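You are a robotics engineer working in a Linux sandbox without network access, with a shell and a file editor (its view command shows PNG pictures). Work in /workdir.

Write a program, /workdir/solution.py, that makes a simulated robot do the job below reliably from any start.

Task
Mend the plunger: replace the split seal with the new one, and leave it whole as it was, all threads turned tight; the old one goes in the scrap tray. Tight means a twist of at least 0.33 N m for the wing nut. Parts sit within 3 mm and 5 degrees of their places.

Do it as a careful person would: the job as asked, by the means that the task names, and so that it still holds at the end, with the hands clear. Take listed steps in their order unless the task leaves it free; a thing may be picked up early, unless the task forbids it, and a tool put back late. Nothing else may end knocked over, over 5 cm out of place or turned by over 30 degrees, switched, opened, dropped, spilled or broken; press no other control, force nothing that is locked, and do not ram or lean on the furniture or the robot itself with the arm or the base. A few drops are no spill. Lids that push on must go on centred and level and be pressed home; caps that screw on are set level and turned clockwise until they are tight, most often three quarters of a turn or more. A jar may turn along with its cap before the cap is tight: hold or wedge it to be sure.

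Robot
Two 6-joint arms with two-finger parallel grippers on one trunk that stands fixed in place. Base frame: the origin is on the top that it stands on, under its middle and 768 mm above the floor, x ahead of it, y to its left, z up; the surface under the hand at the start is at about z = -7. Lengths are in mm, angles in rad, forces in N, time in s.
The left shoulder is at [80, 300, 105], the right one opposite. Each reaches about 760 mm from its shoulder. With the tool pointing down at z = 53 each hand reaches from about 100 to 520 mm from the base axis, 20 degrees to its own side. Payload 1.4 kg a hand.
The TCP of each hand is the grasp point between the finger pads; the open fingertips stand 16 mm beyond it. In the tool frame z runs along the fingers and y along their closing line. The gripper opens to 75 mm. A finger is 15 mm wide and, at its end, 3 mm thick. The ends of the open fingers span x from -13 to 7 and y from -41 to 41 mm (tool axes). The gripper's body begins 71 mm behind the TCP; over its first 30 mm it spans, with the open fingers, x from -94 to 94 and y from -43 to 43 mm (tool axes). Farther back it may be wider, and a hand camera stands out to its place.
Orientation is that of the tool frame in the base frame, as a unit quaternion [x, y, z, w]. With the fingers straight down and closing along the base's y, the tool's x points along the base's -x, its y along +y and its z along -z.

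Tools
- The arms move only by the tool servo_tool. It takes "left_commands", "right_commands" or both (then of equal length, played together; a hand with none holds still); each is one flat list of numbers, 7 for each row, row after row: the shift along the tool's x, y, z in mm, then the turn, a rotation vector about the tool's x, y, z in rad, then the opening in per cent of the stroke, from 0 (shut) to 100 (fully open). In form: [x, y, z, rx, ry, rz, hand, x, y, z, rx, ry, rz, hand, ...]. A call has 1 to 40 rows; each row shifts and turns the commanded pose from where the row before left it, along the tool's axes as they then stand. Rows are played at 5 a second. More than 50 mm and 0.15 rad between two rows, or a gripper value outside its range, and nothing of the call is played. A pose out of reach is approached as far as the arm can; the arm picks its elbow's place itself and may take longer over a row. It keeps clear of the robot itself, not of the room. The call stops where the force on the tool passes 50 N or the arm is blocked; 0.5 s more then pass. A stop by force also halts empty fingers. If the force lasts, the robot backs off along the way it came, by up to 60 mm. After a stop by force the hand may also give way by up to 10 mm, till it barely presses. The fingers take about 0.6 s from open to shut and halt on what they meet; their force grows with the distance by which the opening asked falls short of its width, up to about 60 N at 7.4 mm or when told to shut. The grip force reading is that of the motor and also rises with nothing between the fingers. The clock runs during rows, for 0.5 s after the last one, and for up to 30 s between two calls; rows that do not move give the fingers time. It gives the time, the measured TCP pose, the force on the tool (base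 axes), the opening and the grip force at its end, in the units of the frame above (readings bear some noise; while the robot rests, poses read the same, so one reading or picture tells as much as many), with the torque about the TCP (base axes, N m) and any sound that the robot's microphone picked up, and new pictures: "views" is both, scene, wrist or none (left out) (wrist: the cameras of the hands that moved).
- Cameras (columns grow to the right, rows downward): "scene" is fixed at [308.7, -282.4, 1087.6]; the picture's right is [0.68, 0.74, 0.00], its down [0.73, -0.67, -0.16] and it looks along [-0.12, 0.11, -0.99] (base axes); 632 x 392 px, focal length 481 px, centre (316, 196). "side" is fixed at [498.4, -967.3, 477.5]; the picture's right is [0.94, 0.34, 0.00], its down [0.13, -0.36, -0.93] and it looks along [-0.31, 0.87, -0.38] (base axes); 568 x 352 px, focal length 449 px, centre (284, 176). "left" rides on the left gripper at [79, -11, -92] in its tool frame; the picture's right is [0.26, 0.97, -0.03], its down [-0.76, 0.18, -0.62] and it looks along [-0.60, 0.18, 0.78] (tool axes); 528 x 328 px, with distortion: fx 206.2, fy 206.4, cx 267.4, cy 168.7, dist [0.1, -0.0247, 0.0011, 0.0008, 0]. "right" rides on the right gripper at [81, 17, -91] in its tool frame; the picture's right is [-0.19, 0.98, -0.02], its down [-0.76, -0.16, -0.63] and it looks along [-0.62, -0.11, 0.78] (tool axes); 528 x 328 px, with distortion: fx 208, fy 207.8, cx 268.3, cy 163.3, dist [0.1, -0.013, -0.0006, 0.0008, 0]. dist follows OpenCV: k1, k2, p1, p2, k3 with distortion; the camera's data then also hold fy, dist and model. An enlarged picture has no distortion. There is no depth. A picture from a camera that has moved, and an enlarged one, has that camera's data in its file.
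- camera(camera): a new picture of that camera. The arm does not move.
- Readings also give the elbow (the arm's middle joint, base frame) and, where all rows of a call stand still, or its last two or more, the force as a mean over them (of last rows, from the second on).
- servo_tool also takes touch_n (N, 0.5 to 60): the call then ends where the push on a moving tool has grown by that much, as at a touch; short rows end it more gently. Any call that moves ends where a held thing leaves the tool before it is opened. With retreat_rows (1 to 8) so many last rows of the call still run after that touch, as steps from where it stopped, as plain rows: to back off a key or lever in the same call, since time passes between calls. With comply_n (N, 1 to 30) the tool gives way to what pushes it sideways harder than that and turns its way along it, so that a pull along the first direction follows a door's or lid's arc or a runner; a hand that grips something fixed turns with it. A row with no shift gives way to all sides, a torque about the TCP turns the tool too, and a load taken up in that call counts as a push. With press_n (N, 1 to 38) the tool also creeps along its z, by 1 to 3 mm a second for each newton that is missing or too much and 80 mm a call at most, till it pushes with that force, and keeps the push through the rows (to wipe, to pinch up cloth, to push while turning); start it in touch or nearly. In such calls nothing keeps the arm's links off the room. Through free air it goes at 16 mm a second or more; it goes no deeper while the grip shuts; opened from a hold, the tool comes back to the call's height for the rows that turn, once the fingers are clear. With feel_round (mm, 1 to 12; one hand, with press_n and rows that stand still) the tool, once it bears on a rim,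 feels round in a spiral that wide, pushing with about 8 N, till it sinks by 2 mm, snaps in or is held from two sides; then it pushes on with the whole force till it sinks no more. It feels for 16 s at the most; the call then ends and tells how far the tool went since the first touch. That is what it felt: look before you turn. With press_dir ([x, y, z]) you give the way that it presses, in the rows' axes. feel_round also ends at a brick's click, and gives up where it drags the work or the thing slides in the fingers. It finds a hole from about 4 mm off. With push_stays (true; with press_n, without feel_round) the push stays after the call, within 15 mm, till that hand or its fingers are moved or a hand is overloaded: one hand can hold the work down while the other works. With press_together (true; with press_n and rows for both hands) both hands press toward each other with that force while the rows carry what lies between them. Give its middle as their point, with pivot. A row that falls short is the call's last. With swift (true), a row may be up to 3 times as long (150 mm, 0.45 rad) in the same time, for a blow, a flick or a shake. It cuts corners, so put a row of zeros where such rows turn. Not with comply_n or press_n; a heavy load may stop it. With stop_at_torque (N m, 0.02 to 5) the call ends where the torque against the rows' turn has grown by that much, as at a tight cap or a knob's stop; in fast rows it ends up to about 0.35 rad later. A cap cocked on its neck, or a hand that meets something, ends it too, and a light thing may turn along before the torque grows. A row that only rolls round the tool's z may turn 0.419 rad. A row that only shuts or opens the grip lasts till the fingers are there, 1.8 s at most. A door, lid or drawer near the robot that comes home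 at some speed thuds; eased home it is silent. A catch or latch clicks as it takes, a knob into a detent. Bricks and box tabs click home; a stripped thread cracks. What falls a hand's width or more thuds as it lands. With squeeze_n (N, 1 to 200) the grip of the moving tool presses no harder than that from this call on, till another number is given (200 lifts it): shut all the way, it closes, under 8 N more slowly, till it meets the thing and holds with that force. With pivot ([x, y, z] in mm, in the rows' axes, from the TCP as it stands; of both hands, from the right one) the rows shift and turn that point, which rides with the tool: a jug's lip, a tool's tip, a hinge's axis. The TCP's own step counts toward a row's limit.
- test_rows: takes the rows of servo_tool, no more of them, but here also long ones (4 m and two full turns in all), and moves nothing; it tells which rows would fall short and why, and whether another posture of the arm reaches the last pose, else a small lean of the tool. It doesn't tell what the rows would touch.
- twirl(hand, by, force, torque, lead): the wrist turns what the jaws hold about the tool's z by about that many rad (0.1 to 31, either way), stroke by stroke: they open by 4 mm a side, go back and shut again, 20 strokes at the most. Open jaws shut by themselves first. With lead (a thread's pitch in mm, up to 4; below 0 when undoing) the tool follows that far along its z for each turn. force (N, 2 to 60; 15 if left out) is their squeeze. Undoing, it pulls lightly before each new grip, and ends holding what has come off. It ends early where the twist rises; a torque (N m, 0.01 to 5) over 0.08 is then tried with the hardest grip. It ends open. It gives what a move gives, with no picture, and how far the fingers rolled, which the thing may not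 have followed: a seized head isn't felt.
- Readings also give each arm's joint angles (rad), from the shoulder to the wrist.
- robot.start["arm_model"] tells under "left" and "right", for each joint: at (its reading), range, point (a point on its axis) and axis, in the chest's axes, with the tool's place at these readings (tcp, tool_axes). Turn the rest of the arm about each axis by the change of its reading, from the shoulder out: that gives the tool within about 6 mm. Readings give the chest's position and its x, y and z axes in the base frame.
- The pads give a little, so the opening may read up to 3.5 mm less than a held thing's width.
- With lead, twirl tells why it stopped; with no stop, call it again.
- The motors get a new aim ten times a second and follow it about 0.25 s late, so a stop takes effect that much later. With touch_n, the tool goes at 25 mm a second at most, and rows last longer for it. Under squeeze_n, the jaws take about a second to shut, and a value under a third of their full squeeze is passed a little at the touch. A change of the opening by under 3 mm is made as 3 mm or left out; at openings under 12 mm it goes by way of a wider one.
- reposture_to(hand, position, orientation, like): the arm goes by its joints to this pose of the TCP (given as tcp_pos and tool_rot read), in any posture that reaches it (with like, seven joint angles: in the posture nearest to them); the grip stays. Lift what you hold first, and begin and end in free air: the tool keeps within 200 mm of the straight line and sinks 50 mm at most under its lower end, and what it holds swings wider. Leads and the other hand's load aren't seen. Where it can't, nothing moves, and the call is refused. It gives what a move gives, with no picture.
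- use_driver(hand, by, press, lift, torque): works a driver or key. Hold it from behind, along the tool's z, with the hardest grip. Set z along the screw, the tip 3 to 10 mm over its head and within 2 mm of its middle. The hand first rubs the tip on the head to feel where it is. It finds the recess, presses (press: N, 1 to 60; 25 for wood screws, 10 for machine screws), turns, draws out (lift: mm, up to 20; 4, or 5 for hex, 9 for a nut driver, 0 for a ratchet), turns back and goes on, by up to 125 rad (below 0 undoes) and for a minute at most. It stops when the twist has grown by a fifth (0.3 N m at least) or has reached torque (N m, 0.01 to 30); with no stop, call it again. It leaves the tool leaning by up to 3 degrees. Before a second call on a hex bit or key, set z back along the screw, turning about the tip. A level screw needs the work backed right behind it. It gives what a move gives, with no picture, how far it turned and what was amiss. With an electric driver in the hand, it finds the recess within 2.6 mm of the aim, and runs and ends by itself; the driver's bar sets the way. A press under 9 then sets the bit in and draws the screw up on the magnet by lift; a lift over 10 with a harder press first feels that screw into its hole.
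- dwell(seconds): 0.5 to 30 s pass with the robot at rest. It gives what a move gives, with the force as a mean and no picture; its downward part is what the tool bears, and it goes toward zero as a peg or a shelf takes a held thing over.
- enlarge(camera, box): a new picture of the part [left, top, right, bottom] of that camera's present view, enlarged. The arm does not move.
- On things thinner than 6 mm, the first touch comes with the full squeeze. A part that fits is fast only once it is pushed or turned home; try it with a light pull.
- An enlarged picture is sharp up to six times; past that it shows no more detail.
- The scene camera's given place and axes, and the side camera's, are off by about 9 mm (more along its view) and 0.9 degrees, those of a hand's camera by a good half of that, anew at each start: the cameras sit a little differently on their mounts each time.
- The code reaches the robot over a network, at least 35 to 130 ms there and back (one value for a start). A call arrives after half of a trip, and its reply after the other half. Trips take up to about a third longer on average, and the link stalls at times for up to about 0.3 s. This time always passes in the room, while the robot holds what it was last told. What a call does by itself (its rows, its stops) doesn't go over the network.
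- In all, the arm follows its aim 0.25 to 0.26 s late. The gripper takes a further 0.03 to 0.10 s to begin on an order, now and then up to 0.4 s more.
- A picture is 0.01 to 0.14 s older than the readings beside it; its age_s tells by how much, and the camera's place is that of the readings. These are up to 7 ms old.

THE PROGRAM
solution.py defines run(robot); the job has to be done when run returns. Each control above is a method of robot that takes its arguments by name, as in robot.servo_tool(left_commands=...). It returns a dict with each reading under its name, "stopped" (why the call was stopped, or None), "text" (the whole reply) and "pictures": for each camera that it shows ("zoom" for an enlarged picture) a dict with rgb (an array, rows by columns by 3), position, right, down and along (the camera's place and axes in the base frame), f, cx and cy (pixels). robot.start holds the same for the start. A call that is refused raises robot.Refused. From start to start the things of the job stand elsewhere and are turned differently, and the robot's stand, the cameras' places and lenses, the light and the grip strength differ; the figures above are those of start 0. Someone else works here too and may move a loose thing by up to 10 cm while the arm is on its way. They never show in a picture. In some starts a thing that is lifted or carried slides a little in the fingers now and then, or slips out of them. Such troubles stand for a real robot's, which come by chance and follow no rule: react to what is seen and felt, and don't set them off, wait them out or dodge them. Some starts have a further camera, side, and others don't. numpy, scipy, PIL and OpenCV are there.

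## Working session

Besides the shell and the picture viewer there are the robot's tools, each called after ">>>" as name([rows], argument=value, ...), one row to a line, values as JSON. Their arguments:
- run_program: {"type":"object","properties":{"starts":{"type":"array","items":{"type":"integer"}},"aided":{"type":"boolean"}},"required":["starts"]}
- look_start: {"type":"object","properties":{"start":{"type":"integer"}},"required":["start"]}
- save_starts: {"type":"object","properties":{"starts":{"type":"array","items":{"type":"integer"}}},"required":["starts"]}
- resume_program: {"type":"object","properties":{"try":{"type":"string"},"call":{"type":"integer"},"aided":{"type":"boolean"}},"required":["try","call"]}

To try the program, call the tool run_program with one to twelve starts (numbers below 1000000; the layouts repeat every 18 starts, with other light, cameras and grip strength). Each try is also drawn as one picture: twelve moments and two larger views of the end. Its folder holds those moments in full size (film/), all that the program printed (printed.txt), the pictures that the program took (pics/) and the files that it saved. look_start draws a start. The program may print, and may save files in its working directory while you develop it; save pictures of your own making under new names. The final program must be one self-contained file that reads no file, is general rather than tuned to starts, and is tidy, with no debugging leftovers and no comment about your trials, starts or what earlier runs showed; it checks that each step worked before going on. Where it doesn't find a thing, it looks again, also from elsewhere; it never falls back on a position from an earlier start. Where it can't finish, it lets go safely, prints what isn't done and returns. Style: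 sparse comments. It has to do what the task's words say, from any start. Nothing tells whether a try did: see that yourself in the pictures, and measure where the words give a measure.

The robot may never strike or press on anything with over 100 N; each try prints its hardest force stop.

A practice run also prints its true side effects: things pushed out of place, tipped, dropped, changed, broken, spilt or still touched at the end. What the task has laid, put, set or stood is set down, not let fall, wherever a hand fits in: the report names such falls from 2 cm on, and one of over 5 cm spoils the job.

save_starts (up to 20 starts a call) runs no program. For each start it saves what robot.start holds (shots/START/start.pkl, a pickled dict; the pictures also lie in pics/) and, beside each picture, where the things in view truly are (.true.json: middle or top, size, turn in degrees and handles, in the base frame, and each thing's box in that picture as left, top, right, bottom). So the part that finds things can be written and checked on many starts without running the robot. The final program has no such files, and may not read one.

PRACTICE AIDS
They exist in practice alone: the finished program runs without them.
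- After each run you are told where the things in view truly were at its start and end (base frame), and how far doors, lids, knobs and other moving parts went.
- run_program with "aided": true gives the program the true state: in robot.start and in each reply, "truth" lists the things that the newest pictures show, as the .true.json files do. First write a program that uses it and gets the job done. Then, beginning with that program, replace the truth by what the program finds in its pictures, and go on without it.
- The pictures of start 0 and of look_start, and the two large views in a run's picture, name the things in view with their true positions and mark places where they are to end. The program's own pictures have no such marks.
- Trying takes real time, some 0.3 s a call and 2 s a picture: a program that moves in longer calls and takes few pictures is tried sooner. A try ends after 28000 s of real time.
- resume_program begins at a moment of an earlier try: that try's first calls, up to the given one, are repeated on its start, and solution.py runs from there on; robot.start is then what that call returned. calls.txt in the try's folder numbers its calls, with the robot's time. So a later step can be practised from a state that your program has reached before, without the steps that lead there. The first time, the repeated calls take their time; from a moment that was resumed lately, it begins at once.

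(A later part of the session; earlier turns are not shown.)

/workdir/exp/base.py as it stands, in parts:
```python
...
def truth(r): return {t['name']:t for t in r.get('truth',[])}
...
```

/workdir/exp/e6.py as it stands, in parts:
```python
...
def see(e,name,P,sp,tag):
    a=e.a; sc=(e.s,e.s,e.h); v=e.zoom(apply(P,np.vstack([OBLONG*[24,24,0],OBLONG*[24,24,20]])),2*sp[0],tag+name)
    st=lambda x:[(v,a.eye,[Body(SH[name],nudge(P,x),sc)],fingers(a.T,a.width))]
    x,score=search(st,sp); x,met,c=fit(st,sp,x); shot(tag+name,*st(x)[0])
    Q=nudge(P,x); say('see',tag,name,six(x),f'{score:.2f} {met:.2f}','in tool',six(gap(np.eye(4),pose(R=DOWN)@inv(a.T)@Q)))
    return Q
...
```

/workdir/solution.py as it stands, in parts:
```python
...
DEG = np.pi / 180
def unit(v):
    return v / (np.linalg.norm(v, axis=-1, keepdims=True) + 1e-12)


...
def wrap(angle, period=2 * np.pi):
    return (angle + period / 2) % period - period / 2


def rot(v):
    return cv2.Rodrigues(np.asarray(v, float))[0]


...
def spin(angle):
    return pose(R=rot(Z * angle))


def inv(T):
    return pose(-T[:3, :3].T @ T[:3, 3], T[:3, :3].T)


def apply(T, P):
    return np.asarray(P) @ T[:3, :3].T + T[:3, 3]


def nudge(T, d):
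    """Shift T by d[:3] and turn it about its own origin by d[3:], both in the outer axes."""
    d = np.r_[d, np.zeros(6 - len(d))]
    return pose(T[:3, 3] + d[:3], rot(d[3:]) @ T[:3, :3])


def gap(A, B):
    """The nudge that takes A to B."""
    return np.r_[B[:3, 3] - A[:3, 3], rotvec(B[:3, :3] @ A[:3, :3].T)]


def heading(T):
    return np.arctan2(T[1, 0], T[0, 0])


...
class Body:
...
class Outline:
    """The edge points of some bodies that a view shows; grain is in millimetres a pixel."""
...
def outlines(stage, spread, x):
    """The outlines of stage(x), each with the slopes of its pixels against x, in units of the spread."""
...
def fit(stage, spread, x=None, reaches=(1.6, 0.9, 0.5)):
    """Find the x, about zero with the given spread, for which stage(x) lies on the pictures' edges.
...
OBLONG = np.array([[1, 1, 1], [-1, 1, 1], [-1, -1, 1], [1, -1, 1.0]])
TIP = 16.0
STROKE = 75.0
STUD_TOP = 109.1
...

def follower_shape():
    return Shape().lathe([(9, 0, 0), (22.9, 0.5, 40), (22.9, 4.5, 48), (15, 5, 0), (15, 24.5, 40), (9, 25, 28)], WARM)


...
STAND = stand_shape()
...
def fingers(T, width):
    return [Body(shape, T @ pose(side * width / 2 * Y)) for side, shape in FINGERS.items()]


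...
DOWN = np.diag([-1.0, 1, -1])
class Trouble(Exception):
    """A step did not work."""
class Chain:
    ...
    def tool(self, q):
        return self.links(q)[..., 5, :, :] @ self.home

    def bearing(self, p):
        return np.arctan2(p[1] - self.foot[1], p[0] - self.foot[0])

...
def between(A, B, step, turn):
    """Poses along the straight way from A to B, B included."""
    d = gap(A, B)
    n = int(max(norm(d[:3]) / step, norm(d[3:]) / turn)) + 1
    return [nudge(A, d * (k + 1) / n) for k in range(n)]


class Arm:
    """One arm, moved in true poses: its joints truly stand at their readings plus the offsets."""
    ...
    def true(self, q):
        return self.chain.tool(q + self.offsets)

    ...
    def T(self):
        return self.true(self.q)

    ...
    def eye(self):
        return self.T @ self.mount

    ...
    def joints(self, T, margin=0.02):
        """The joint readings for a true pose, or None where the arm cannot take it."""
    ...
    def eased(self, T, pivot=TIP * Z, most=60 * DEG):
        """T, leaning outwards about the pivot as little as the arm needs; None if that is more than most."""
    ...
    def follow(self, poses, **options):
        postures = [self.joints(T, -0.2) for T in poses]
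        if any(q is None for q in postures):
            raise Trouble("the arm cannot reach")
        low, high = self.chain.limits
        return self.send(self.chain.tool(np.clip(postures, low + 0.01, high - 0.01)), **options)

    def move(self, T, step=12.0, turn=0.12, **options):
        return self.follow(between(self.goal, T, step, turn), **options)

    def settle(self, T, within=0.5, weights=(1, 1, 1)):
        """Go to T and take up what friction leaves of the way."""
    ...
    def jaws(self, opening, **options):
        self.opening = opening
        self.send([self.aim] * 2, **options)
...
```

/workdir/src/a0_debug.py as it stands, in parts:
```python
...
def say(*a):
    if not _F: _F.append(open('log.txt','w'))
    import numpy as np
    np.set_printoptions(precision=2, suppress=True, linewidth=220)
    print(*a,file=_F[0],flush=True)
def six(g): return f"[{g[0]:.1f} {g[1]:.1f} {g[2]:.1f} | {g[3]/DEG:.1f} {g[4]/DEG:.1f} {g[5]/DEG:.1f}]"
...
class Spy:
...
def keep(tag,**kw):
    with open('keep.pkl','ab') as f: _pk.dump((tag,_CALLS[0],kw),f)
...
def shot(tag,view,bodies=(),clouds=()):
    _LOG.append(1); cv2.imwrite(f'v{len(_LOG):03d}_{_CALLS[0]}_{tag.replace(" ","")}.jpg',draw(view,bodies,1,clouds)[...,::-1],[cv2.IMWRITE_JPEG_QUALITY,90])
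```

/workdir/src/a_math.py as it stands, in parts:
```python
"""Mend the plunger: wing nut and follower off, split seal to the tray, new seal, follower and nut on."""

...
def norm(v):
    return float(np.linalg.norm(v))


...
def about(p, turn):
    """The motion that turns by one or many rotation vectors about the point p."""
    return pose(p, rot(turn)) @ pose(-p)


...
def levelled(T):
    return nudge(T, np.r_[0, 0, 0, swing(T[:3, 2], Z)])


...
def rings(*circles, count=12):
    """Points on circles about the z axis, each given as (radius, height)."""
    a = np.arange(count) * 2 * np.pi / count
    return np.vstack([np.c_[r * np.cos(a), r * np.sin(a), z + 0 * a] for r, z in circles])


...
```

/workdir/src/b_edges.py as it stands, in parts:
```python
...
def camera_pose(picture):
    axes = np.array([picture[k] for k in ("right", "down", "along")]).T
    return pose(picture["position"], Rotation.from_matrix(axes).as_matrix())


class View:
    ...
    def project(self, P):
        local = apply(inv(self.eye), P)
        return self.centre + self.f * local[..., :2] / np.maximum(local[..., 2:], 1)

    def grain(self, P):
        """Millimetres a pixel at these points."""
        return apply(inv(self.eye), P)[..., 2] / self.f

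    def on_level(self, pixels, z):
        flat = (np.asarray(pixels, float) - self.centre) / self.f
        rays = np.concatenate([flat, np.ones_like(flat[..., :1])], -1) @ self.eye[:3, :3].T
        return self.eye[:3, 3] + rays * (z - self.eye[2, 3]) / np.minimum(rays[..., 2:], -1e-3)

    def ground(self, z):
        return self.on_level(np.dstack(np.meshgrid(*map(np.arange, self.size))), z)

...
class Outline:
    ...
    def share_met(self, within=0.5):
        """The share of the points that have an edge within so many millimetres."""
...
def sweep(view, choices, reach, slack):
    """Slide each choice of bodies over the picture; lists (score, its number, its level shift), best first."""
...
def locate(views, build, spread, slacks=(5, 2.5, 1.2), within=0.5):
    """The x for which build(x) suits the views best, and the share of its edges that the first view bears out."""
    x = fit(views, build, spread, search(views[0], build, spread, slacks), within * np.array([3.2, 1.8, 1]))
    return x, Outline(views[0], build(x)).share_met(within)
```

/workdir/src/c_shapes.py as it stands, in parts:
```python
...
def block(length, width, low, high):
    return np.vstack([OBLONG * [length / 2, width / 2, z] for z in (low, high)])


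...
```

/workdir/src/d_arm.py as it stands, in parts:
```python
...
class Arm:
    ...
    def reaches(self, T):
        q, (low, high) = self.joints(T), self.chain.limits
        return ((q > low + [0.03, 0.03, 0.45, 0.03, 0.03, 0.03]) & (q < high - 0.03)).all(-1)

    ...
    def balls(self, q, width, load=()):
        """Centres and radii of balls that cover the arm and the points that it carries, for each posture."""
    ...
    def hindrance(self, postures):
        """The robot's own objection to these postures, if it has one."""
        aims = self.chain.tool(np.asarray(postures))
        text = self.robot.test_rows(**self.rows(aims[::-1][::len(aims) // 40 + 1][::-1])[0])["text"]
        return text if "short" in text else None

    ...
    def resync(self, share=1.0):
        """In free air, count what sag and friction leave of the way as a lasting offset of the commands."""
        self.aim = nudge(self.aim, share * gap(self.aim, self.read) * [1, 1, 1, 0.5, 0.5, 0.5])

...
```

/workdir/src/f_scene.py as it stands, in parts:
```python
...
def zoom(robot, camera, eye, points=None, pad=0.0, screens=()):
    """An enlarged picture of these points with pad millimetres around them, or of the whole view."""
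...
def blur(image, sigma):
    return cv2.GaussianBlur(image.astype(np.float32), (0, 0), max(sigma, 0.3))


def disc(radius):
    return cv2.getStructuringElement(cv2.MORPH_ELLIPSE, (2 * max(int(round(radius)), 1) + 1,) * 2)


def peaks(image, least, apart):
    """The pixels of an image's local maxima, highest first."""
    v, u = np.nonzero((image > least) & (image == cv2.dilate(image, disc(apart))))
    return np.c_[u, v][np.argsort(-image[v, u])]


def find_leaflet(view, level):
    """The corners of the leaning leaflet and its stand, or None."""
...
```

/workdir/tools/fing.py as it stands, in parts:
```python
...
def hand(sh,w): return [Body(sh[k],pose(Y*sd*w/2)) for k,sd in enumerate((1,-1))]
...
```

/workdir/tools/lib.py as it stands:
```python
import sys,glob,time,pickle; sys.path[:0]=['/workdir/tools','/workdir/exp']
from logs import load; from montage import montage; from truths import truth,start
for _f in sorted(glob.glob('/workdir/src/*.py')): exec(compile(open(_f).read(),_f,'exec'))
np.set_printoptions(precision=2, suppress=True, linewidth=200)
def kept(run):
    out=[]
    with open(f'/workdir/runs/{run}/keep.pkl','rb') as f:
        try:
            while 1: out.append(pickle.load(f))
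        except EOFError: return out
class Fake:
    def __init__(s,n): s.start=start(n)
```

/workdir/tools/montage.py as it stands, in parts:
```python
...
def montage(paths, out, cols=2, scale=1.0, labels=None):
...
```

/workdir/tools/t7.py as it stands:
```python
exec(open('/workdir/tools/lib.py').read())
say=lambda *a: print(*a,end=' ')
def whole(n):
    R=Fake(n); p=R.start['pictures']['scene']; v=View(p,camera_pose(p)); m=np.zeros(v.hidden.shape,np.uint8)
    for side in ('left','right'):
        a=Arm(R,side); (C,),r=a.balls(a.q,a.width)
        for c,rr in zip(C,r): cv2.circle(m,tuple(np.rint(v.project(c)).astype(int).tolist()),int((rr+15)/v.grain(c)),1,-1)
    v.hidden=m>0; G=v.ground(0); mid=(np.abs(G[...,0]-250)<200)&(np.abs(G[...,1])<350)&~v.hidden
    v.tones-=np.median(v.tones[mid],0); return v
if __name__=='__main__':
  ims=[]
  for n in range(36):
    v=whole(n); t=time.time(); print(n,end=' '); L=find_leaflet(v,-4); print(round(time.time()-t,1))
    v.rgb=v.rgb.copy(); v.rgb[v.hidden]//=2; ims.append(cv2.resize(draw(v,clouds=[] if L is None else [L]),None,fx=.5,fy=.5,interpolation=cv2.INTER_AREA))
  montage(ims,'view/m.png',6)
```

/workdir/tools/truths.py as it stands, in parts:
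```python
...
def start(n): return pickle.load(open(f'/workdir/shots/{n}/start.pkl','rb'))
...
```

View /workdir/view/m.png

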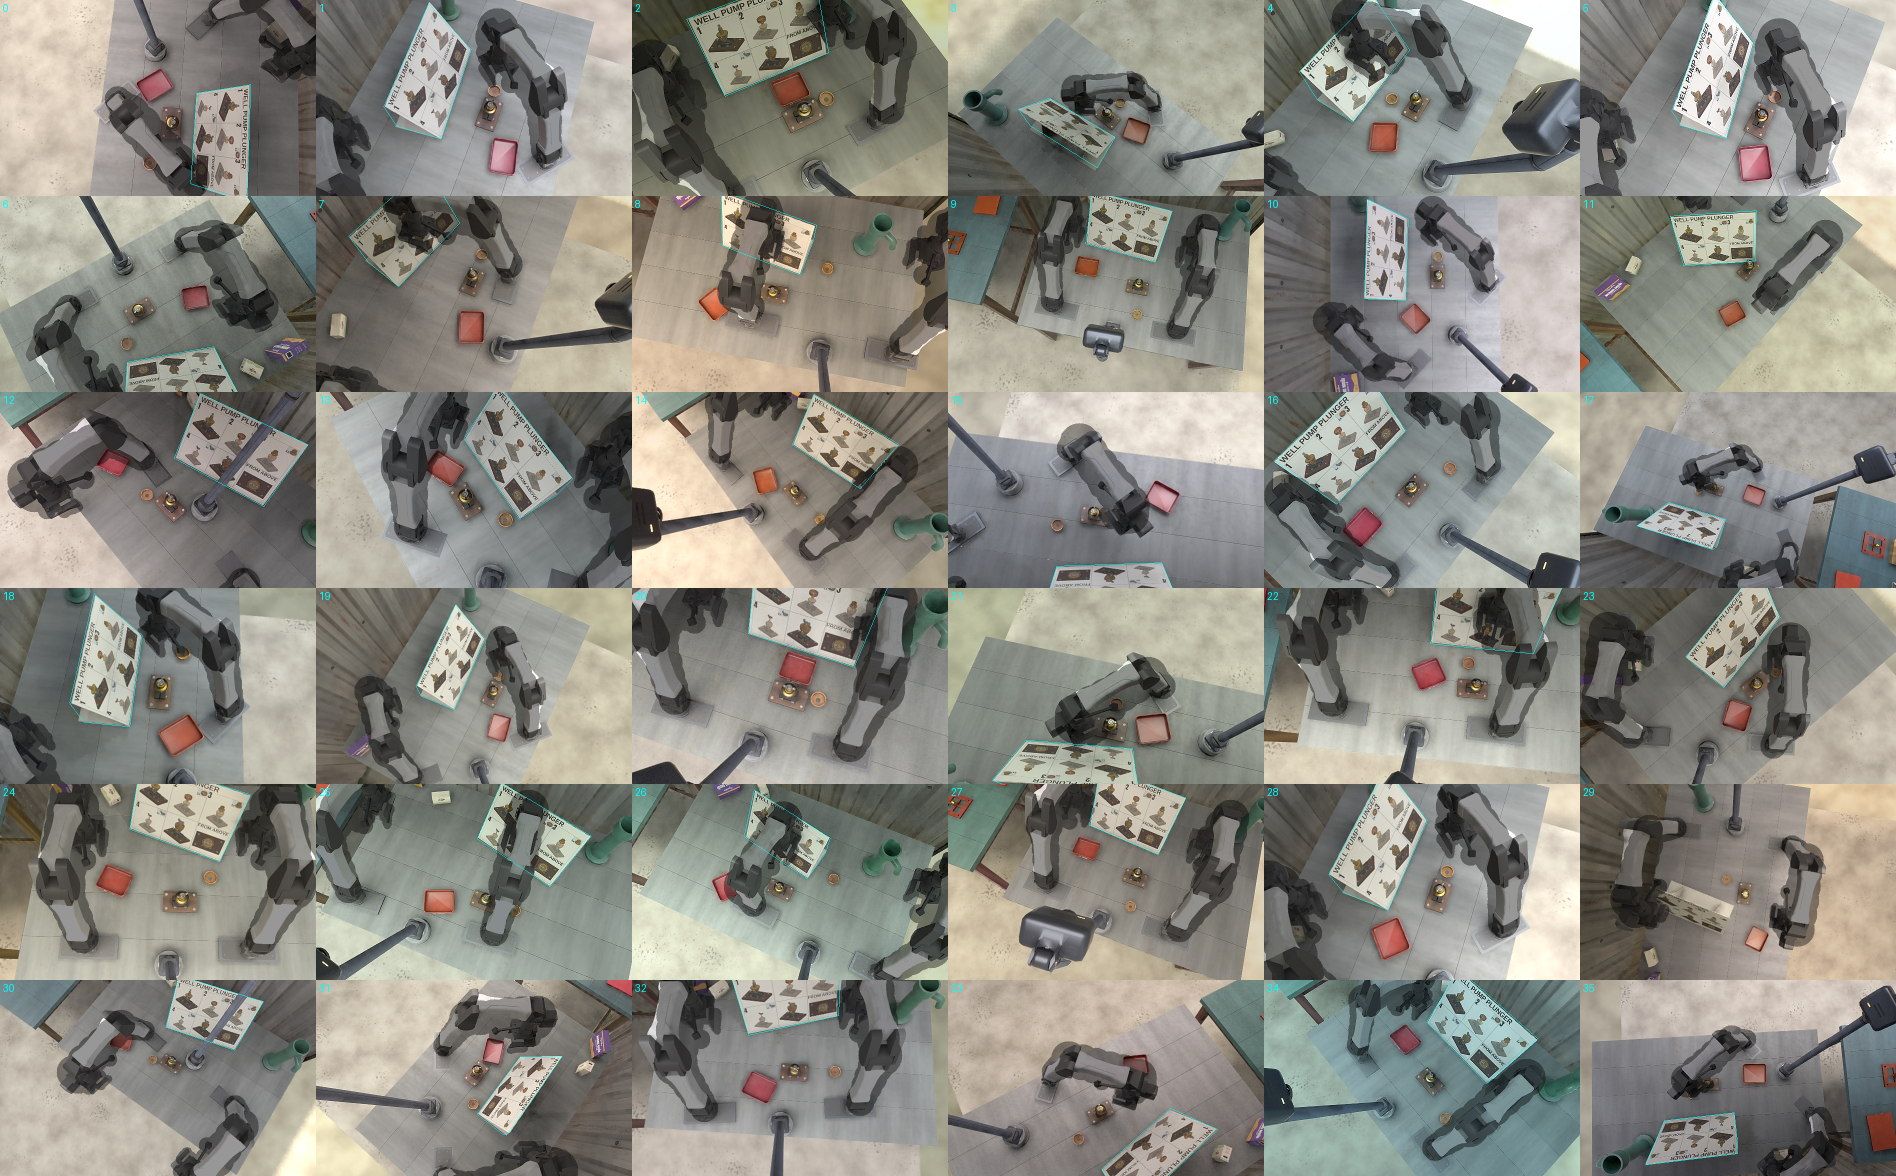

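```bash
cd /workdir && cat > tools/t8.py <<'EOF'
from t7 import *
ims=[];ims2=[]; S={k:[] for k in('tray','seal','brass','plate','green')}
for n in range(36):
    v=whole(n); T={**truth((n+18)%36),**truth(n)}; g=v.grain(v.on_level(v.centre,0))
    def at(p,sig,w,r=30):
        im=blur(v.tones,sig/g); G=v.ground(p[2]); m=np.linalg.norm(G-p,axis=2)<r
        c=im[m]; return c[(c@w).argmax()]
    if not v.hidden[tuple(v.project(T['scrap tray']['centre']).astype(int)[::-1])]: S['tray'].append(at(np.array(T['scrap tray']['centre']),20,[0,1,0]))
    if n!=11 and not v.hidden[tuple(v.project(T['new seal']['centre']).astype(int)[::-1])]: S['seal'].append(at(np.array(T['new seal']['centre']),14,[0,1,1]))
    p=np.array(T['split seal']['centre'])
    if not v.hidden[tuple(v.project(p).astype(int)[::-1])]: S['brass'].append(at(p,14,[0,1,1])); S['plate'].append(at(p*[1,1,.4],30,[0,1,1]))
    if n in (1,2,3,5,7,8,14,17,19,23,29,34):
        t=v.tones; im=np.clip(128+np.dstack([t[...,1]*500,t[...,2]*400,t[...,0]*0]),0,255).astype(np.uint8); ims.append(im)
for k,c in S.items():
    if c: print(k,len(c),np.min(c,0),np.median(c,0),np.max(c,0))
montage(ims,'view/m.png',3)
EOF
export OMP_NUM_THREADS=1; python3 tools/t8.py
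```

```text
tray 33 [-0.41  0.26  0.1 ] [-0.17  0.55  0.31] [0.26 0.81 0.59]
seal 28 [-0.32  0.14  0.19] [-0.16  0.19  0.26] [-0.    0.25  0.34]
brass 34 [-0.47  0.07  0.18] [-0.27  0.12  0.25] [-0.03  0.17  0.42]
plate 34 [-0.42  0.06  0.1 ] [-0.3   0.1   0.13] [-0.13  0.19  0.2 ]
```

View /workdir/view/m.png

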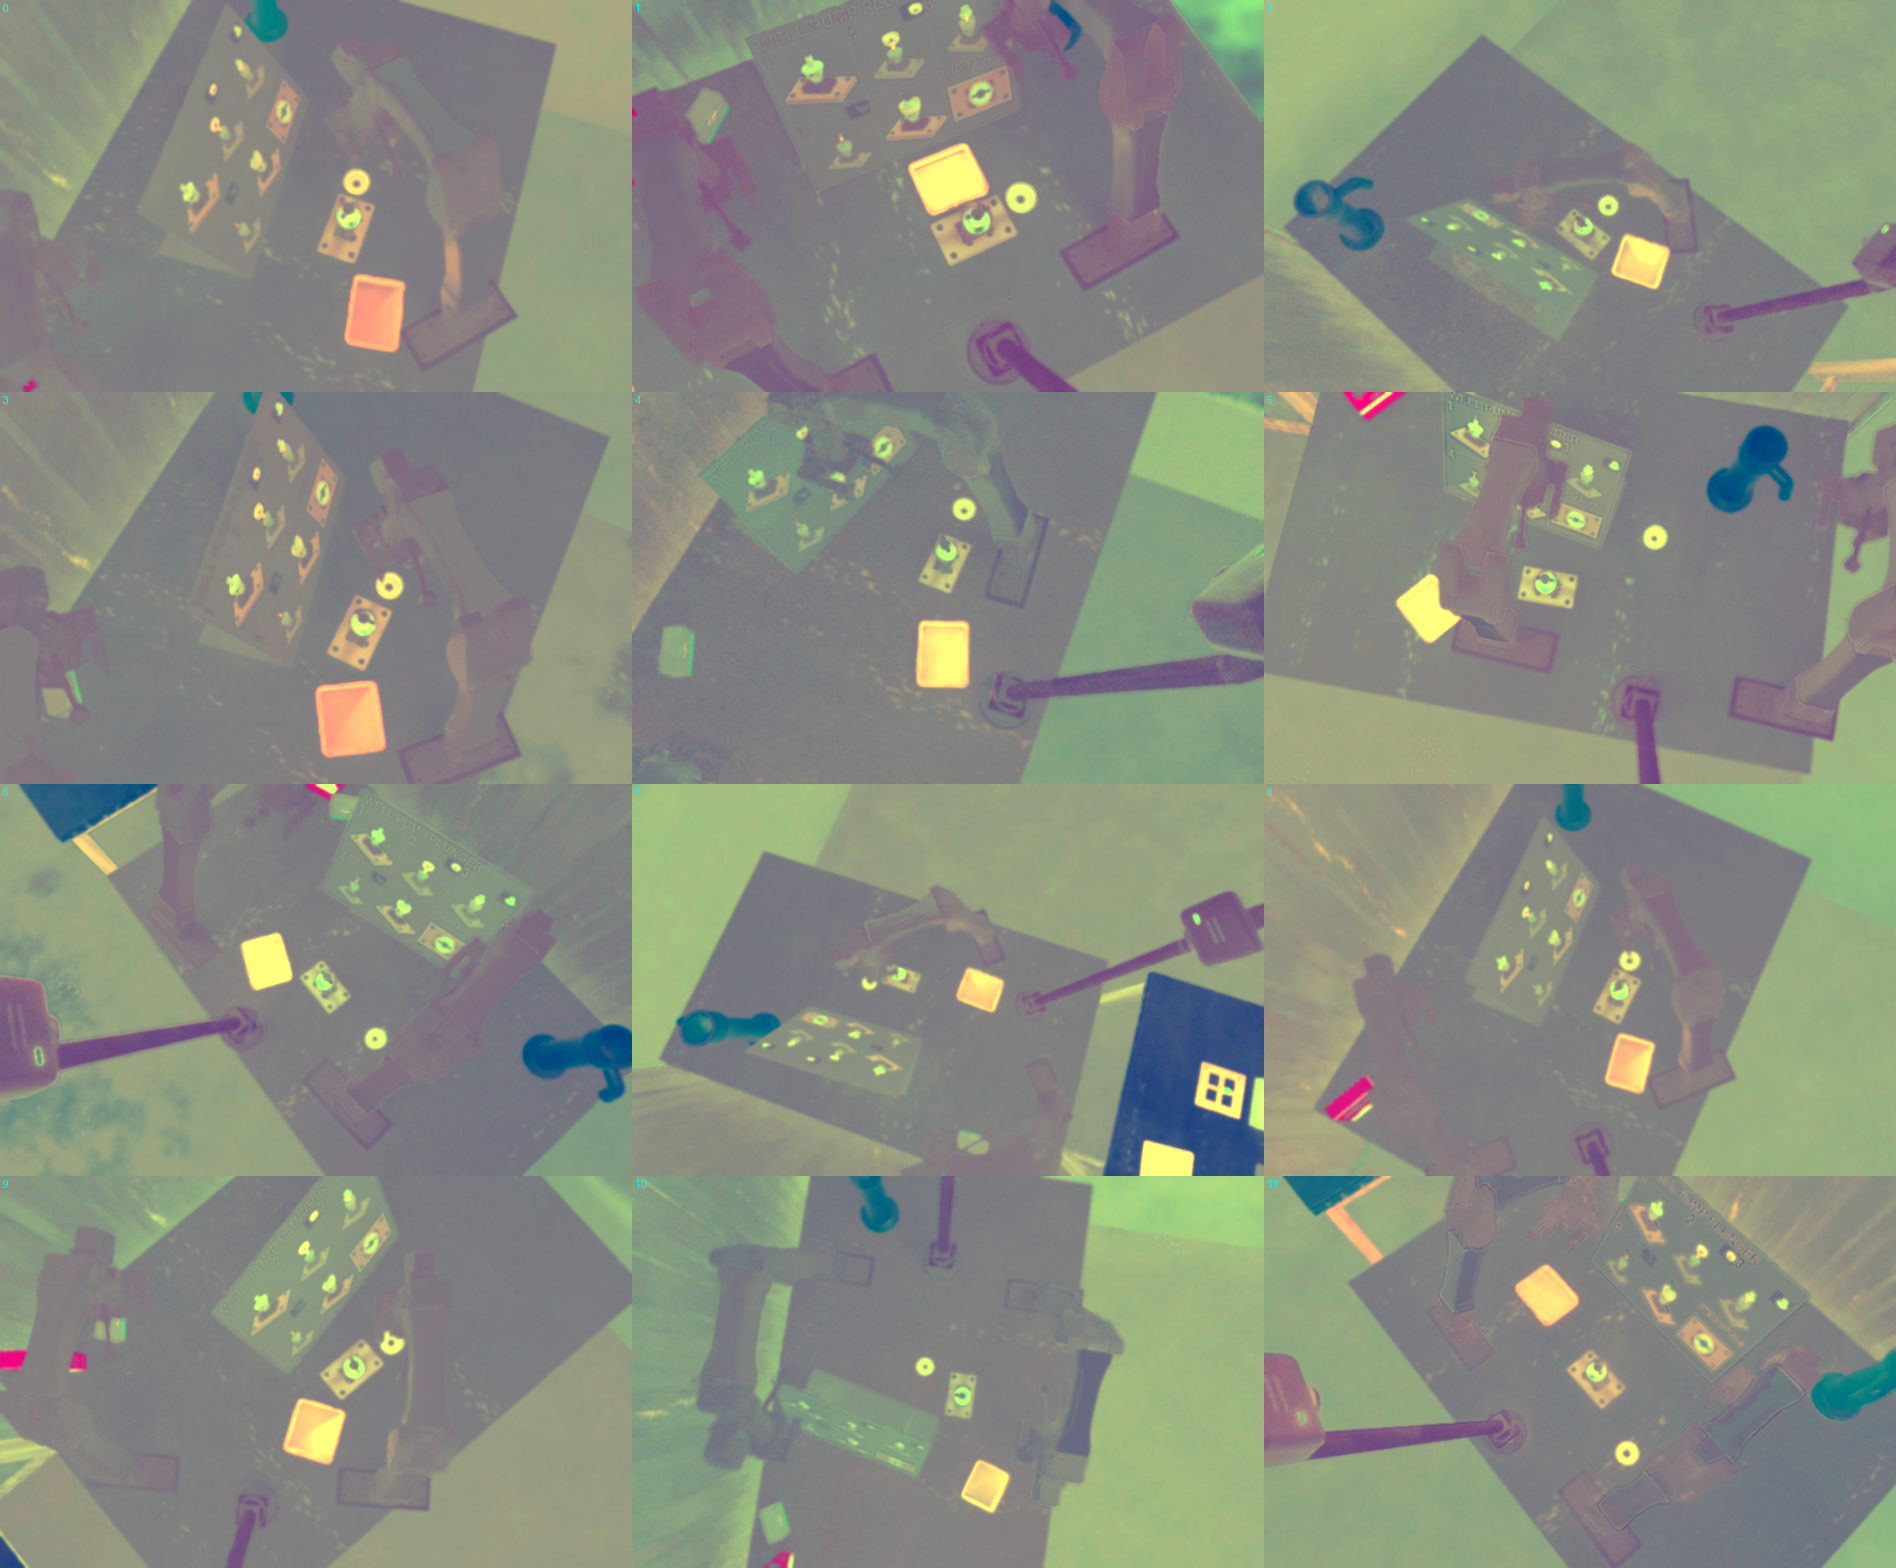

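```bash
cd /workdir && cat > src/e_bench.py <<'EOF'


# ---------------------------------------------------------------- what is known about the bench

POST, HELD, LYING, LOST = "on the post", "in the hand", "lying loose", "lost"


class Solid:
    """A convex obstacle, padded by so many millimetres."""

    def __init__(self, name, corners, pad=0.0):
        self.name, self.corners, self.pad = name, corners, pad
        self.planes = np.unique(ConvexHull(corners).equations.round(4), axis=0)

    def distance(self, P):
        return (P @ self.planes[:, :3].T + self.planes[:, 3]).max(-1) - self.pad


class Part:
    """A loose part. T is its pose on the plunger, in the tool or on the bench, as its place says.

    Its foot sits at seat on the plunger; the fingertips take it at grip above its foot, where it is that wide.
    It can lie on the bench at the tilts in rests."""

    def __init__(self, name, shape, hull, seat, grip, width, rests):
        self.name, self.shape, self.hull, self.rests = name, shape, hull, rests
        self.seat, self.grip, self.width, self.height = seat, grip, width, hull[:, 2].max()
        self.place, self.T = LOST, None

    def put(self, place, T):
        self.place, self.T = place, T


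class Bench:
    def __init__(self, robot):
        self.arms = [Arm(robot, side) for side in ("right", "left")]
        self.arm = None
        self.W = self.tray = self.leaflet = None
        self.size, self.tray_size, self.level = np.ones(3), np.ones(3), -4.0
        self.tall_things = []
        wings = [(WING + y * Y) * [x, 1, 1] for x in (-1, 1) for y in (-2.45, 2.45)]
        self.nut = Part("wing nut", NUT, np.vstack([rings((10.2, 0), (10.2, 11)), *wings]), 97, 1.8, 20.4,
                        (0, 90, 133, 180))
        self.follower = Part("follower", FOLLOWER, rings((22.9, 0), (22.9, 4), (15, 25.3)), 71.7, 13, 30, (0, 111, 180))
        self.old, self.new = (Part(name, SEAL, rings((26.6, 0), (27.8, 16.1)), 68, 3.5, 55.6, (0, 86, 180))
                              for name in ("split seal", "new seal"))
        self.parts = [self.old, self.new, self.follower, self.nut]

    def at(self, place):
        return [part for part in self.parts if part.place == place]

    def seat(self, part):
        return pose(part.seat * self.size * Z)

    def pose(self, part):
        return (self.W if part.place == POST else self.arm.T if part.place == HELD else np.eye(4)) @ part.T

    def body(self, part, T):
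        return Body(part.shape, T, self.size)

    def hull(self, part, T):
        return apply(T, part.hull * self.size)

    def middle(self, part, T):
        return apply(T, part.height / 2 * self.size * Z)

    def plunger(self, W, parts, taller=1.0):
        size = self.size * [1, 1, taller]
        return [Body(STAND, W, size)] + [Body(p.shape, W @ nudge(p.T, (taller - 1) * p.T[2, 3] * Z), size) for p in parts]

    def tray_corners(self):
        return apply(self.tray, block(128, 106, 0, 26) * self.tray_size)

    def solids(self):
        """Everything that stands on the bench, the arms' moving links aside."""
        solids = [Solid("mast", rings((52, 0), (45, 75))),
                  Solid("mast", np.vstack([rings((28, 0)), rings((28, 600)) - 130 * X]))]
        for arm in self.arms:
            solids += [Solid("foot", arm.foot + block(76, 204, -10, 22) - 20 * np.sign(arm.foot) * Y),
                       Solid("foot", arm.foot + rings((48, 0), (55, 150)))]
        if self.W is not None:
            crown = (23, 118) if self.nut.place == POST else (16, STUD_TOP)
            for corners in (block(138, 84, 0, 16), block(66, 56, 0, 30), rings((29, 0), (29, 85), crown)):
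                solids.append(Solid("plunger", apply(self.W, corners * self.size)))
        if self.tray is not None:
            solids.append(Solid("tray", self.tray_corners()))
        if self.leaflet is not None:
            solids.append(Solid("leaflet", self.leaflet, 5))
        solids += [Solid("tall thing", corners, 10) for corners in self.tall_things]
        return solids + [Solid(part.name, self.hull(part, part.T)) for part in self.at(LYING)]
EOF
cat >> src/f_scene.py <<'EOF'


class Scene:
    """Finds things from above. The whole view keeps, for each pixel, the last tones that no arm hid."""

    def __init__(self, robot, bench):
        self.robot, self.bench = robot, bench
        self.eye, self.whole = camera_pose(robot.start["pictures"]["scene"]), None
        self.refresh()

    def view(self, points=None, pad=0.0):
        view = zoom(self.robot, "scene", self.eye, points, pad)
        mask = np.zeros(view.hidden.shape, np.uint8)
        for arm in self.bench.arms:
            (centres,), radii = arm.balls(arm.q, arm.width)
            for pixel, radius in zip(view.project(centres), (radii + 15) / np.maximum(view.grain(centres), 0.1)):
                cv2.circle(mask, [int(v) for v in pixel], int(radius), 1, -1)
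        view.hidden = mask > 0
        return view

    def refresh(self):
        view, bench = self.view(), self.bench
        self.middle = view.on_level(view.centre, bench.level)
        self.grain = view.grain(self.middle)
        table = (np.linalg.norm(view.ground(bench.level) - self.middle, axis=2) < 280) & ~view.hidden
        view.tones -= np.median(view.tones[table], axis=0)
        self.latest = view.hidden.copy()
        if self.whole:
            kept = view.hidden & ~self.whole.hidden
            view.tones[kept] = self.whole.tones[kept]
            view.hidden &= ~kept
        self.whole = view
        leaflet = find_leaflet(view, bench.level)
        bench.leaflet = bench.leaflet if leaflet is None else leaflet
        green = (view.tones[..., 1] < -0.15) & (np.abs(view.tones[..., 2]) < -view.tones[..., 1])
        bench.tall_things = self.columns(green, 290)
        shot('scene', view, clouds=[s.corners for s in bench.solids()])  # DEBUG

    def columns(self, mask, height):
        """The corners of all the room that the blobs of a mask can take up, if they are no higher than that."""
        contours, _ = cv2.findContours(mask.astype(np.uint8), cv2.RETR_EXTERNAL, cv2.CHAIN_APPROX_SIMPLE)
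        boxes = [cv2.boxPoints(cv2.minAreaRect(c)) for c in contours if 25 < cv2.contourArea(c) ** 0.5 * self.grain < 400]
        return [np.vstack([self.whole.on_level(box, self.bench.level + z) for z in (0, height)]) for box in boxes]

    def spots(self, image, least, apart, known):
        """Where an image of the whole view peaks within the arms' reach, off the known solids."""
        covered = self.whole.covered([s.corners for s in self.bench.solids() if s.name in known])
        image = np.where(cv2.dilate(covered.astype(np.uint8), disc(8 / self.grain)) > 0, 0, image).astype(np.float32)
        places = self.whole.on_level(peaks(blur(image, 10 / self.grain), least, apart / self.grain), self.bench.level + 15)
        return [p - 15 * Z for p in places if min(arm.radius(p) for arm in self.bench.arms) < 700
                and norm(p - self.middle) < 600]

    def warmth(self):
        return cv2.morphologyEx(self.whole.tones[..., 1:].sum(2), cv2.MORPH_TOPHAT, disc(80 / self.grain))

    def find_tray(self):
        bench = self.bench
        for p in self.spots(cv2.erode(self.whole.tones[..., 1], disc(20 / self.grain)), 0.17, 90, ["leaflet"])[:3]:
            view = self.view([p], 130)
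            poses = [pose(p) @ spin(a) for a in np.arange(0, 180, 10) * DEG]
            for _, k, shift in sweep(view, [[Body(TRAY, T)] for T in poses], 55, 10)[:1]:
                rough = nudge(poses[k], shift)

                def build(x):
                    return [Body(TRAY, nudge(rough, x[:2]) @ spin(x[2]), 1 + x[3:])]

                x, met = locate([view], build, [8, 8, 0.08, 0.1, 0.1, 0.08], (8, 4), 2)
                say('tray', nudge(rough, x[:2])[:3, 3], (1 + x[3:]) * [128, 106, 25], met)  # DEBUG
                shot('tray', view, build(x))  # DEBUG
                if met > 0.7:
                    bench.tray, bench.tray_size = nudge(rough, x[:2]) @ spin(x[2]), 1 + x[3:]
                    return True
        return False

    def find_plunger(self):
        bench = self.bench
        stack = [bench.old, bench.follower]
        for part in stack:
            part.put(POST, bench.seat(part))
        spots = self.spots(np.minimum(self.warmth(), 0.25), 0.1, 60, ["leaflet", "tray"])
        for p in sorted(spots[:8], key=lambda spot: norm(spot - self.middle))[:5]:
            view = self.view([p], 150)
            choices = [(pose(p) @ spin(a), s) for a in np.arange(0, 180, 7.5) * DEG for s in (0.82, 0.9, 0.98, 1.07)]
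            for _, k, shift in sweep(view, [[Body(STAND, T, (s, s, 1))] for T, s in choices], 90, 5)[:1]:
                rough, s = nudge(choices[k][0], shift), choices[k][1]

                def build(x):
                    T, size = nudge(rough, x[:2]) @ spin(x[2]), np.array([s + x[3], s + x[3], 1.03 + x[4]])
                    return [Body(STAND, T, size)] + [Body(b.shape, T @ pose(b.seat * size * Z), size) for b in stack]

                x, met = locate([view], build, [4, 4, 0.06, 0.04, 0.08], (4, 2), 1.1)
                say('plunger', nudge(rough, x[:2])[:3, 3], s + x[3], 1.03 + x[4], _, met)  # DEBUG
                shot('plunger', view, build(x))  # DEBUG
                if met > 0.62 and not view.hidden[tuple(view.project(rough[:3, 3]).astype(int).clip(0, view.size - 1)[::-1])]:
                    bench.W, bench.size = nudge(rough, x[:2]) @ spin(x[2]), np.array([s + x[3], s + x[3], 1.03 + x[4]])
                    for part in (*stack, bench.nut):
                        part.put(POST, bench.seat(part))
                    return True
        return False

    def find_new_seal(self):
        bench = self.bench
        for p in self.spots(self.warmth(), 0.15, 40, ["leaflet", "tray", "plunger"])[:3]:
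            view = self.view([p], 90)
            for _, _, shift in sweep(view, [[bench.body(bench.new, pose(p))]], 30, 3)[:1]:

                def build(x):
                    return [Body(SEAL, nudge(pose(p + shift), x[:2]), bench.size * (1 + x[2]))]

                x, met = locate([view], build, [3, 3, 0.02], (2,), 1.2)
                say('new seal', p + shift, x, met)  # DEBUG
                shot('seal', view, build(x))  # DEBUG
                if met > 0.55:
                    bench.new.put(LYING, nudge(pose(p + shift), x[:2]))
                    return True
        return False

    def room(self, places):
        """How far the bench was seen bare around each of these places."""
        tones = cv2.medianBlur(self.whole.tones, 5)
        rough = cv2.morphologyEx(tones[..., 0], cv2.MORPH_GRADIENT, disc(2)) > 0.13
        tinted = cv2.erode(np.linalg.norm(tones[..., 1:], axis=2), disc(9 / self.grain)) > 0.055
        bare = np.pad(~(rough | tinted | self.whole.hidden)[1:-1, 1:-1], 1).astype(np.uint8)
        u, v = self.whole.project(places).astype(int).clip(0, self.whole.size - 1).T
        cv2.imwrite('bare.png', bare * 255)  # DEBUG
        return cv2.distanceTransform(bare, cv2.DIST_L2, 5)[v, u] * self.grain

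    def align(self, motion):
        """Carry the camera, and what it alone has shown, along with a correction of the plunger's pose."""
        bench = self.bench
        self.eye = self.whole.eye = motion @ self.eye
        bench.tall_things = [apply(motion, corners) for corners in bench.tall_things]
        if bench.leaflet is not None:
            bench.leaflet = apply(motion, bench.leaflet)
        if bench.tray is not None:
            bench.tray = motion @ bench.tray
        for part in bench.at(LYING):
            part.T = motion @ part.T
EOF
cat > src/g_moves.py <<'EOF'


# ---------------------------------------------------------------- getting about

HIGH = 165.0  # fingertips this far above the bench pass over all low things


class Planner:
    def __init__(self, bench):
        self.bench = bench

    def gauge(self, arm, skip=(), margin=18.0):
        """A function that tells for each posture how badly it crowds the things around."""
        bench = self.bench
        solids = [solid for solid in bench.solids() if solid.name not in skip]
        load = [p for part in bench.at(HELD) if arm is bench.arm for p in bench.hull(part, part.T)]
        other = bench.arms[bench.arms[0] is arm]
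        (others,), other_radii = other.balls(other.q, other.width)

        def crowding(postures):
            centres, radii = arm.balls(postures, max(arm.opening, arm.width), load)
            centres, radii = np.delete(centres, np.s_[-10:-5], 1), np.delete(radii, np.s_[-10:-5])
            gaps = [solid.distance(centres) for solid in solids] + [centres[..., 2] - bench.level + 4]
            gaps.append((np.linalg.norm(centres[:, :, None] - others[::2], axis=3) - other_radii[::2] - 25).min(2))
            gaps = (np.array(gaps) - radii).min(2)
            return (np.maximum(margin - gaps, 0) ** 2 + 30 * np.maximum(4 - gaps, 0) ** 2).sum(0)

        return crowding

    def choose(self, arm, options, rises=(0,), skip=()):
        """The best of some (pose, cost) that the arm can take, also raised by each of rises."""
        crowding, ranked = self.gauge(arm, skip), []
        for T, cost in options:
            poses = [arm.eased(nudge(T, rise * Z)) for rise in rises]
            if arm.reaches(poses).all():
                lean = np.mean([norm(gap(T, eased)[3:]) for eased in poses]) / DEG
                ranked.append((cost + 25 * lean + crowding(arm.joints(poses)).max(), T, poses))
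        for cost, T, poses in sorted(ranked, key=lambda entry: entry[0])[:20]:
            beyond = arm.eased(nudge(poses[0], 7 * unit((arm.foot - T[:3, 3]) * [1, 1, 0]) - 6 * Z))
            if not arm.hindrance(arm.joints([*poses[::-1], beyond])):
                say('choose', T[:3, 3], round(arm.roll(T) / DEG), round(cost), len(ranked))  # DEBUG
                return T
        raise Trouble("the place is out of the arm's reach")

    def route(self, arm, T, height, radius):
        """Postures that rise to a height, draw in to a radius, swing round and come down to T."""
        legs = []
        for end in (arm.goal, T):
            tips = apply(end, TIP * Z)
            top = nudge(end, max(self.bench.level + height - tips[2], 0) * Z)
            leg = [arm.eased(way) for way in (end, *between(end, top, 25, 1))]
            if arm.radius(tips) > radius:
                inner = arm.foot + (apply(top, TIP * Z) - arm.foot) * [radius / arm.radius(tips), radius / arm.radius(tips), 1]
                leg.append(arm.eased(arm.upright(inner, np.clip(arm.roll(end), -1.7, 1.7))))
            legs.append(leg)
        corners = arm.joints(legs[0] + legs[1][::-1])
        if np.isnan(corners).any():
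            return None
        steps = np.maximum(np.linalg.norm(np.diff(arm.true(corners)[:, :3, 3], axis=0), axis=1) / 22,
                           np.abs(np.diff(corners, axis=0)).max(1) / 0.1)
        return np.vstack([np.linspace(a, b, int(n) + 2)[1:] for a, b, n in zip(corners, corners[1:], steps) if n > 0.01]
                         + [corners[-1:]])

    def travel(self, arm, T, skip=(), least=0.0):
        """Take the arm to T by the clearest of a few routes."""
        T, crowding, ranked = arm.eased(T), self.gauge(arm, skip), []
        for height, radius in itertools.product({max(h, least) for h in (0, 50, 75, 105, 135, 155, 180, 220)},
                                                (1000, 330, 260, 190)):
            route = self.route(arm, T, height, radius)
            if route is not None:
                ranked.append((crowding(route).sum() + 6 * len(route), route))
        for cost, route in sorted(ranked, key=lambda entry: entry[0]):
            if not arm.hindrance(np.clip(route, *arm.chain.limits + [[0.02], [-0.02]])):
                say('travel', T[:3, 3], round(cost), len(route))  # DEBUG
                stop = arm.follow(arm.true(route))
                if stop:
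                    raise Trouble(f"the arm was stopped on its way ({stop})")
                arm.resync(0.6)
                return
        raise Trouble("there is no way for the arm")

    def stand_aside(self, arm, places, eye, margin):
        """Move an arm from over these places, as seen from an eye, unless it is clear of them. True if it moved."""
        rays = unit(eye[:3, 3] - places)

        def cover(T):
            (centres,), radii = arm.balls(arm.joints(arm.eased(T)), arm.width)
            gaps = (np.linalg.norm(np.cross(centres[:, None] - places, rays), axis=2) - radii[:, None]).min(0)
            return np.clip(margin - gaps, 0, margin).mean() / margin

        now = cover(arm.T)
        poses = [arm.upright(arm.foot + [r * np.cos(a), r * np.sin(a), self.bench.level + HIGH])
                 for r in (200, 290) for a in np.arange(-90, 91, 10) * DEG]
        if now < 0.01 or min(map(cover, poses)) > 0.7 * now:
            return False
        options = [(T, 3000 * cover(T) / now + norm(gap(arm.T, T)[:3])) for T in poses]
        self.travel(arm, self.choose(arm, options), least=HIGH)
        return True
EOF
cat > src/h_eyes.py <<'EOF'


# ---------------------------------------------------------------- the working hand's camera

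class HandCamera:
    """Measures things close up, and learns from the plunger how the arm and this camera truly stand."""

    def __init__(self, robot, bench):
        self.robot, self.bench, self.arm = robot, bench, bench.arm
        self.rough, self.mount, self.mount_met = bench.W, self.arm.mount, 0.0
        self.given_mount, self.looks, self.proportions = self.arm.mount, [], []

    def view(self, points=None, pad=0.0):
        arm = self.arm
        view = zoom(self.robot, arm.side, arm.T @ arm.mount, points, pad, fingers(arm.T, arm.width))
        keep('view', rgb=view.rgb, f=view.f, centre=view.centre, eye=view.eye, T=arm.T, w=arm.width, size=self.bench.size, W=self.bench.W, level=self.bench.level, parts=[(p.place, p.T) for p in self.bench.parts], truth=dict(self.robot.truth))  # DEBUG
        return view

    def learn_mount(self):
        """Find how the camera sits on the gripper from the fingers' outlines."""
        arm = self.arm
        view = self.view(apply(arm.T, block(1, arm.width + 10, -25, TIP)), 12)
        view.eye, view.screens = self.given_mount, []

        def build(x):
            return fingers(view.eye @ inv(nudge(view.eye, x)), arm.width)

        x, met = locate([view], build, [3.5, 3.5, 3.5, 0.005, 0.005, 0.005], (4, 2, 1), 0.35)
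        say('fingers', six(x), met)  # DEBUG
        shot('fingers', view, build(x))  # DEBUG
        if met > max(self.mount_met, 0.5):
            arm.mount = self.mount = nudge(view.eye, x)
            self.mount_met = met

    def plunger_points(self):
        bench = self.bench
        points = apply(bench.W, np.vstack([OBLONG * [60, 36, 8], OBLONG * [16, 16, 122]]) * bench.size)
        return np.vstack([points] + [bench.hull(part, bench.pose(part)) for part in bench.at(HELD)])

    def shifted(self, W, x):
        top = pose(90 * self.bench.size * Z)
        return nudge(W @ top, x) @ inv(top)

    def study(self):
        """Look at the whole plunger to learn from it. True if it was made out."""
        bench, first = self.bench, not self.looks
        if self.mount_met < 0.85:
            self.learn_mount()
        W, stack = bench.W, [bench.old, bench.follower]
        views = [self.view(self.plunger_points(), 45 if first else 16)]
        if first:
            poses = [nudge(W, dz * Z) @ spin(a * DEG) for a in (-10, -5, 0, 5, 10) for dz in (-14, 0, 14)]
            for _, k, shift in sweep(views[0], [bench.plunger(T, []) for T in poses], 60, 5)[:1]:
                W = nudge(poses[k], shift)
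        else:
            views.append(self.view(apply(W, block(40, 40, 72, 115) * bench.size), 8))

        def build(x):
            return bench.plunger(self.shifted(W, x[:6]), stack, 1 + x[6])

        spread = [6, 6, 6, 0.035, 0.035, 0.05, 0.07] if first else [4, 4, 3, 0.02, 0.02, 0.02, 0.02]
        x, met = locate(views, build, spread, within=0.8 if first else 0.5)
        say('study', six(gap(bench.W, self.shifted(W, x[:6]))), bench.size[2] * (1 + x[6]), met)  # DEBUG
        shot('study', views[0], build(x))  # DEBUG
        if met < 0.62:
            return False
        seen = inv(self.shifted(W, x[:6])) @ views[0].eye
        self.looks.append((self.arm.q, seen[:3, :3], seen[:3, 3] / bench.size[0], 2.0 if first else 1.0))
        self.proportions.append(bench.size[2] / bench.size[0] * (1 + x[6]))
        self.learn()
        return True

    def learn(self):
        """Fit the joints' offsets, the camera's mount and the plunger's place and size to all looks so far."""
        bench, arm = self.bench, self.arm
        loose = 0.4 if self.mount_met else 3.5
        spread = np.r_[np.array([1.2, 0.8, 1, 1.4, 1.4, 2.7]) * DEG, [loose] * 3, [0.003] * 3, 20, 20, 6, 0.05, 0.05]

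        def unpack(y):
            y = y * spread
            return y[:6], nudge(np.eye(4), y[6:12]) @ self.mount, nudge(self.rough, y[12:15]) @ spin(y[15]), 1 + y[16]

        def misses(y):
            offsets, mount, W, larger = unpack(y)
            return np.concatenate([gap(arm.chain.tool(q + offsets), W @ pose(p * bench.size[0] * larger, R) @ inv(mount))
                                   / [0.6, 0.6, 0.6, 0.003, 0.003, 0.004] / doubt for q, R, p, doubt in self.looks] + [y])

        solution = least_squares(misses, np.zeros(len(spread)))
        arm.offsets, arm.mount, bench.W, larger = unpack(solution.x)
        bench.size = bench.size[0] * larger * np.array([1, 1, np.median(self.proportions[1:] or self.proportions)])
        bench.level = bench.W[2, 3]
        for part in bench.at(POST):
            part.T = bench.seat(part)
        say('learnt', arm.offsets / DEG, bench.W[:3, 3], bench.size, solution.cost)  # DEBUG

    def inspect(self, part, unsure=False):
        """Measure how a part sits on the plunger, or in the hand over it.

        Returns the plunger's pose as seen from here, and whether the part was made out."""
        bench, held = self.bench, part.place == HELD
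        view = self.view(self.plunger_points(), 8)
        below = [other for other in bench.at(POST) if other is not part]
        T = bench.pose(part)
        turns = 0.15 if part is bench.nut else 0.001

        def place(x):
            return nudge(T if held else self.shifted(bench.W, x[:6]) @ inv(bench.W) @ T, x[6:])

        def build(x):
            return bench.plunger(self.shifted(bench.W, x[:6]), below) + [bench.body(part, place(x))]

        spread = [2, 2, 2, 0.01, 0.01, 0.01] + ([1.5, 0.4, 1.5, 0.02, 0.02] if held else [0.3, 0.3, 1.5, 0.01, 0.01]) + [turns]
        view.screens.append(bench.body(part, T))
        x, met = locate([view], lambda x: bench.plunger(self.shifted(bench.W, x), below), spread[:6], (3, 1.5))
        view.screens[2:] = bench.plunger(self.shifted(bench.W, x), below)
        if met < 0.6:
            shot('BADplunger', view, view.screens[2:])  # DEBUG
            raise Trouble("the plunger is not where it was")
        if held:
            T, _ = self.in_hand(view, part)
        else:
            W = self.shifted(bench.W, x)
            rises = np.arange(0, (STUD_TOP - part.seat) * bench.size[2], 2.0) if unsure else [0]
            base = W @ (bench.seat(part) if unsure else part.T)
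            T, _ = self.match(view, part, [nudge(base, dz * Z) for dz in rises], 0.8, spread[6:])
            T = bench.W @ inv(W) @ T
        del view.screens[2:]
        x = fit([view], build, spread, np.r_[x, np.zeros(6)], (0.8, 0.5))
        shot('inspect', view, build(x))  # DEBUG
        W = self.shifted(bench.W, x[:6])
        view.screens += build(x)[:-1]
        part_met = Outline(view, build(x)[-1:]).share_met()
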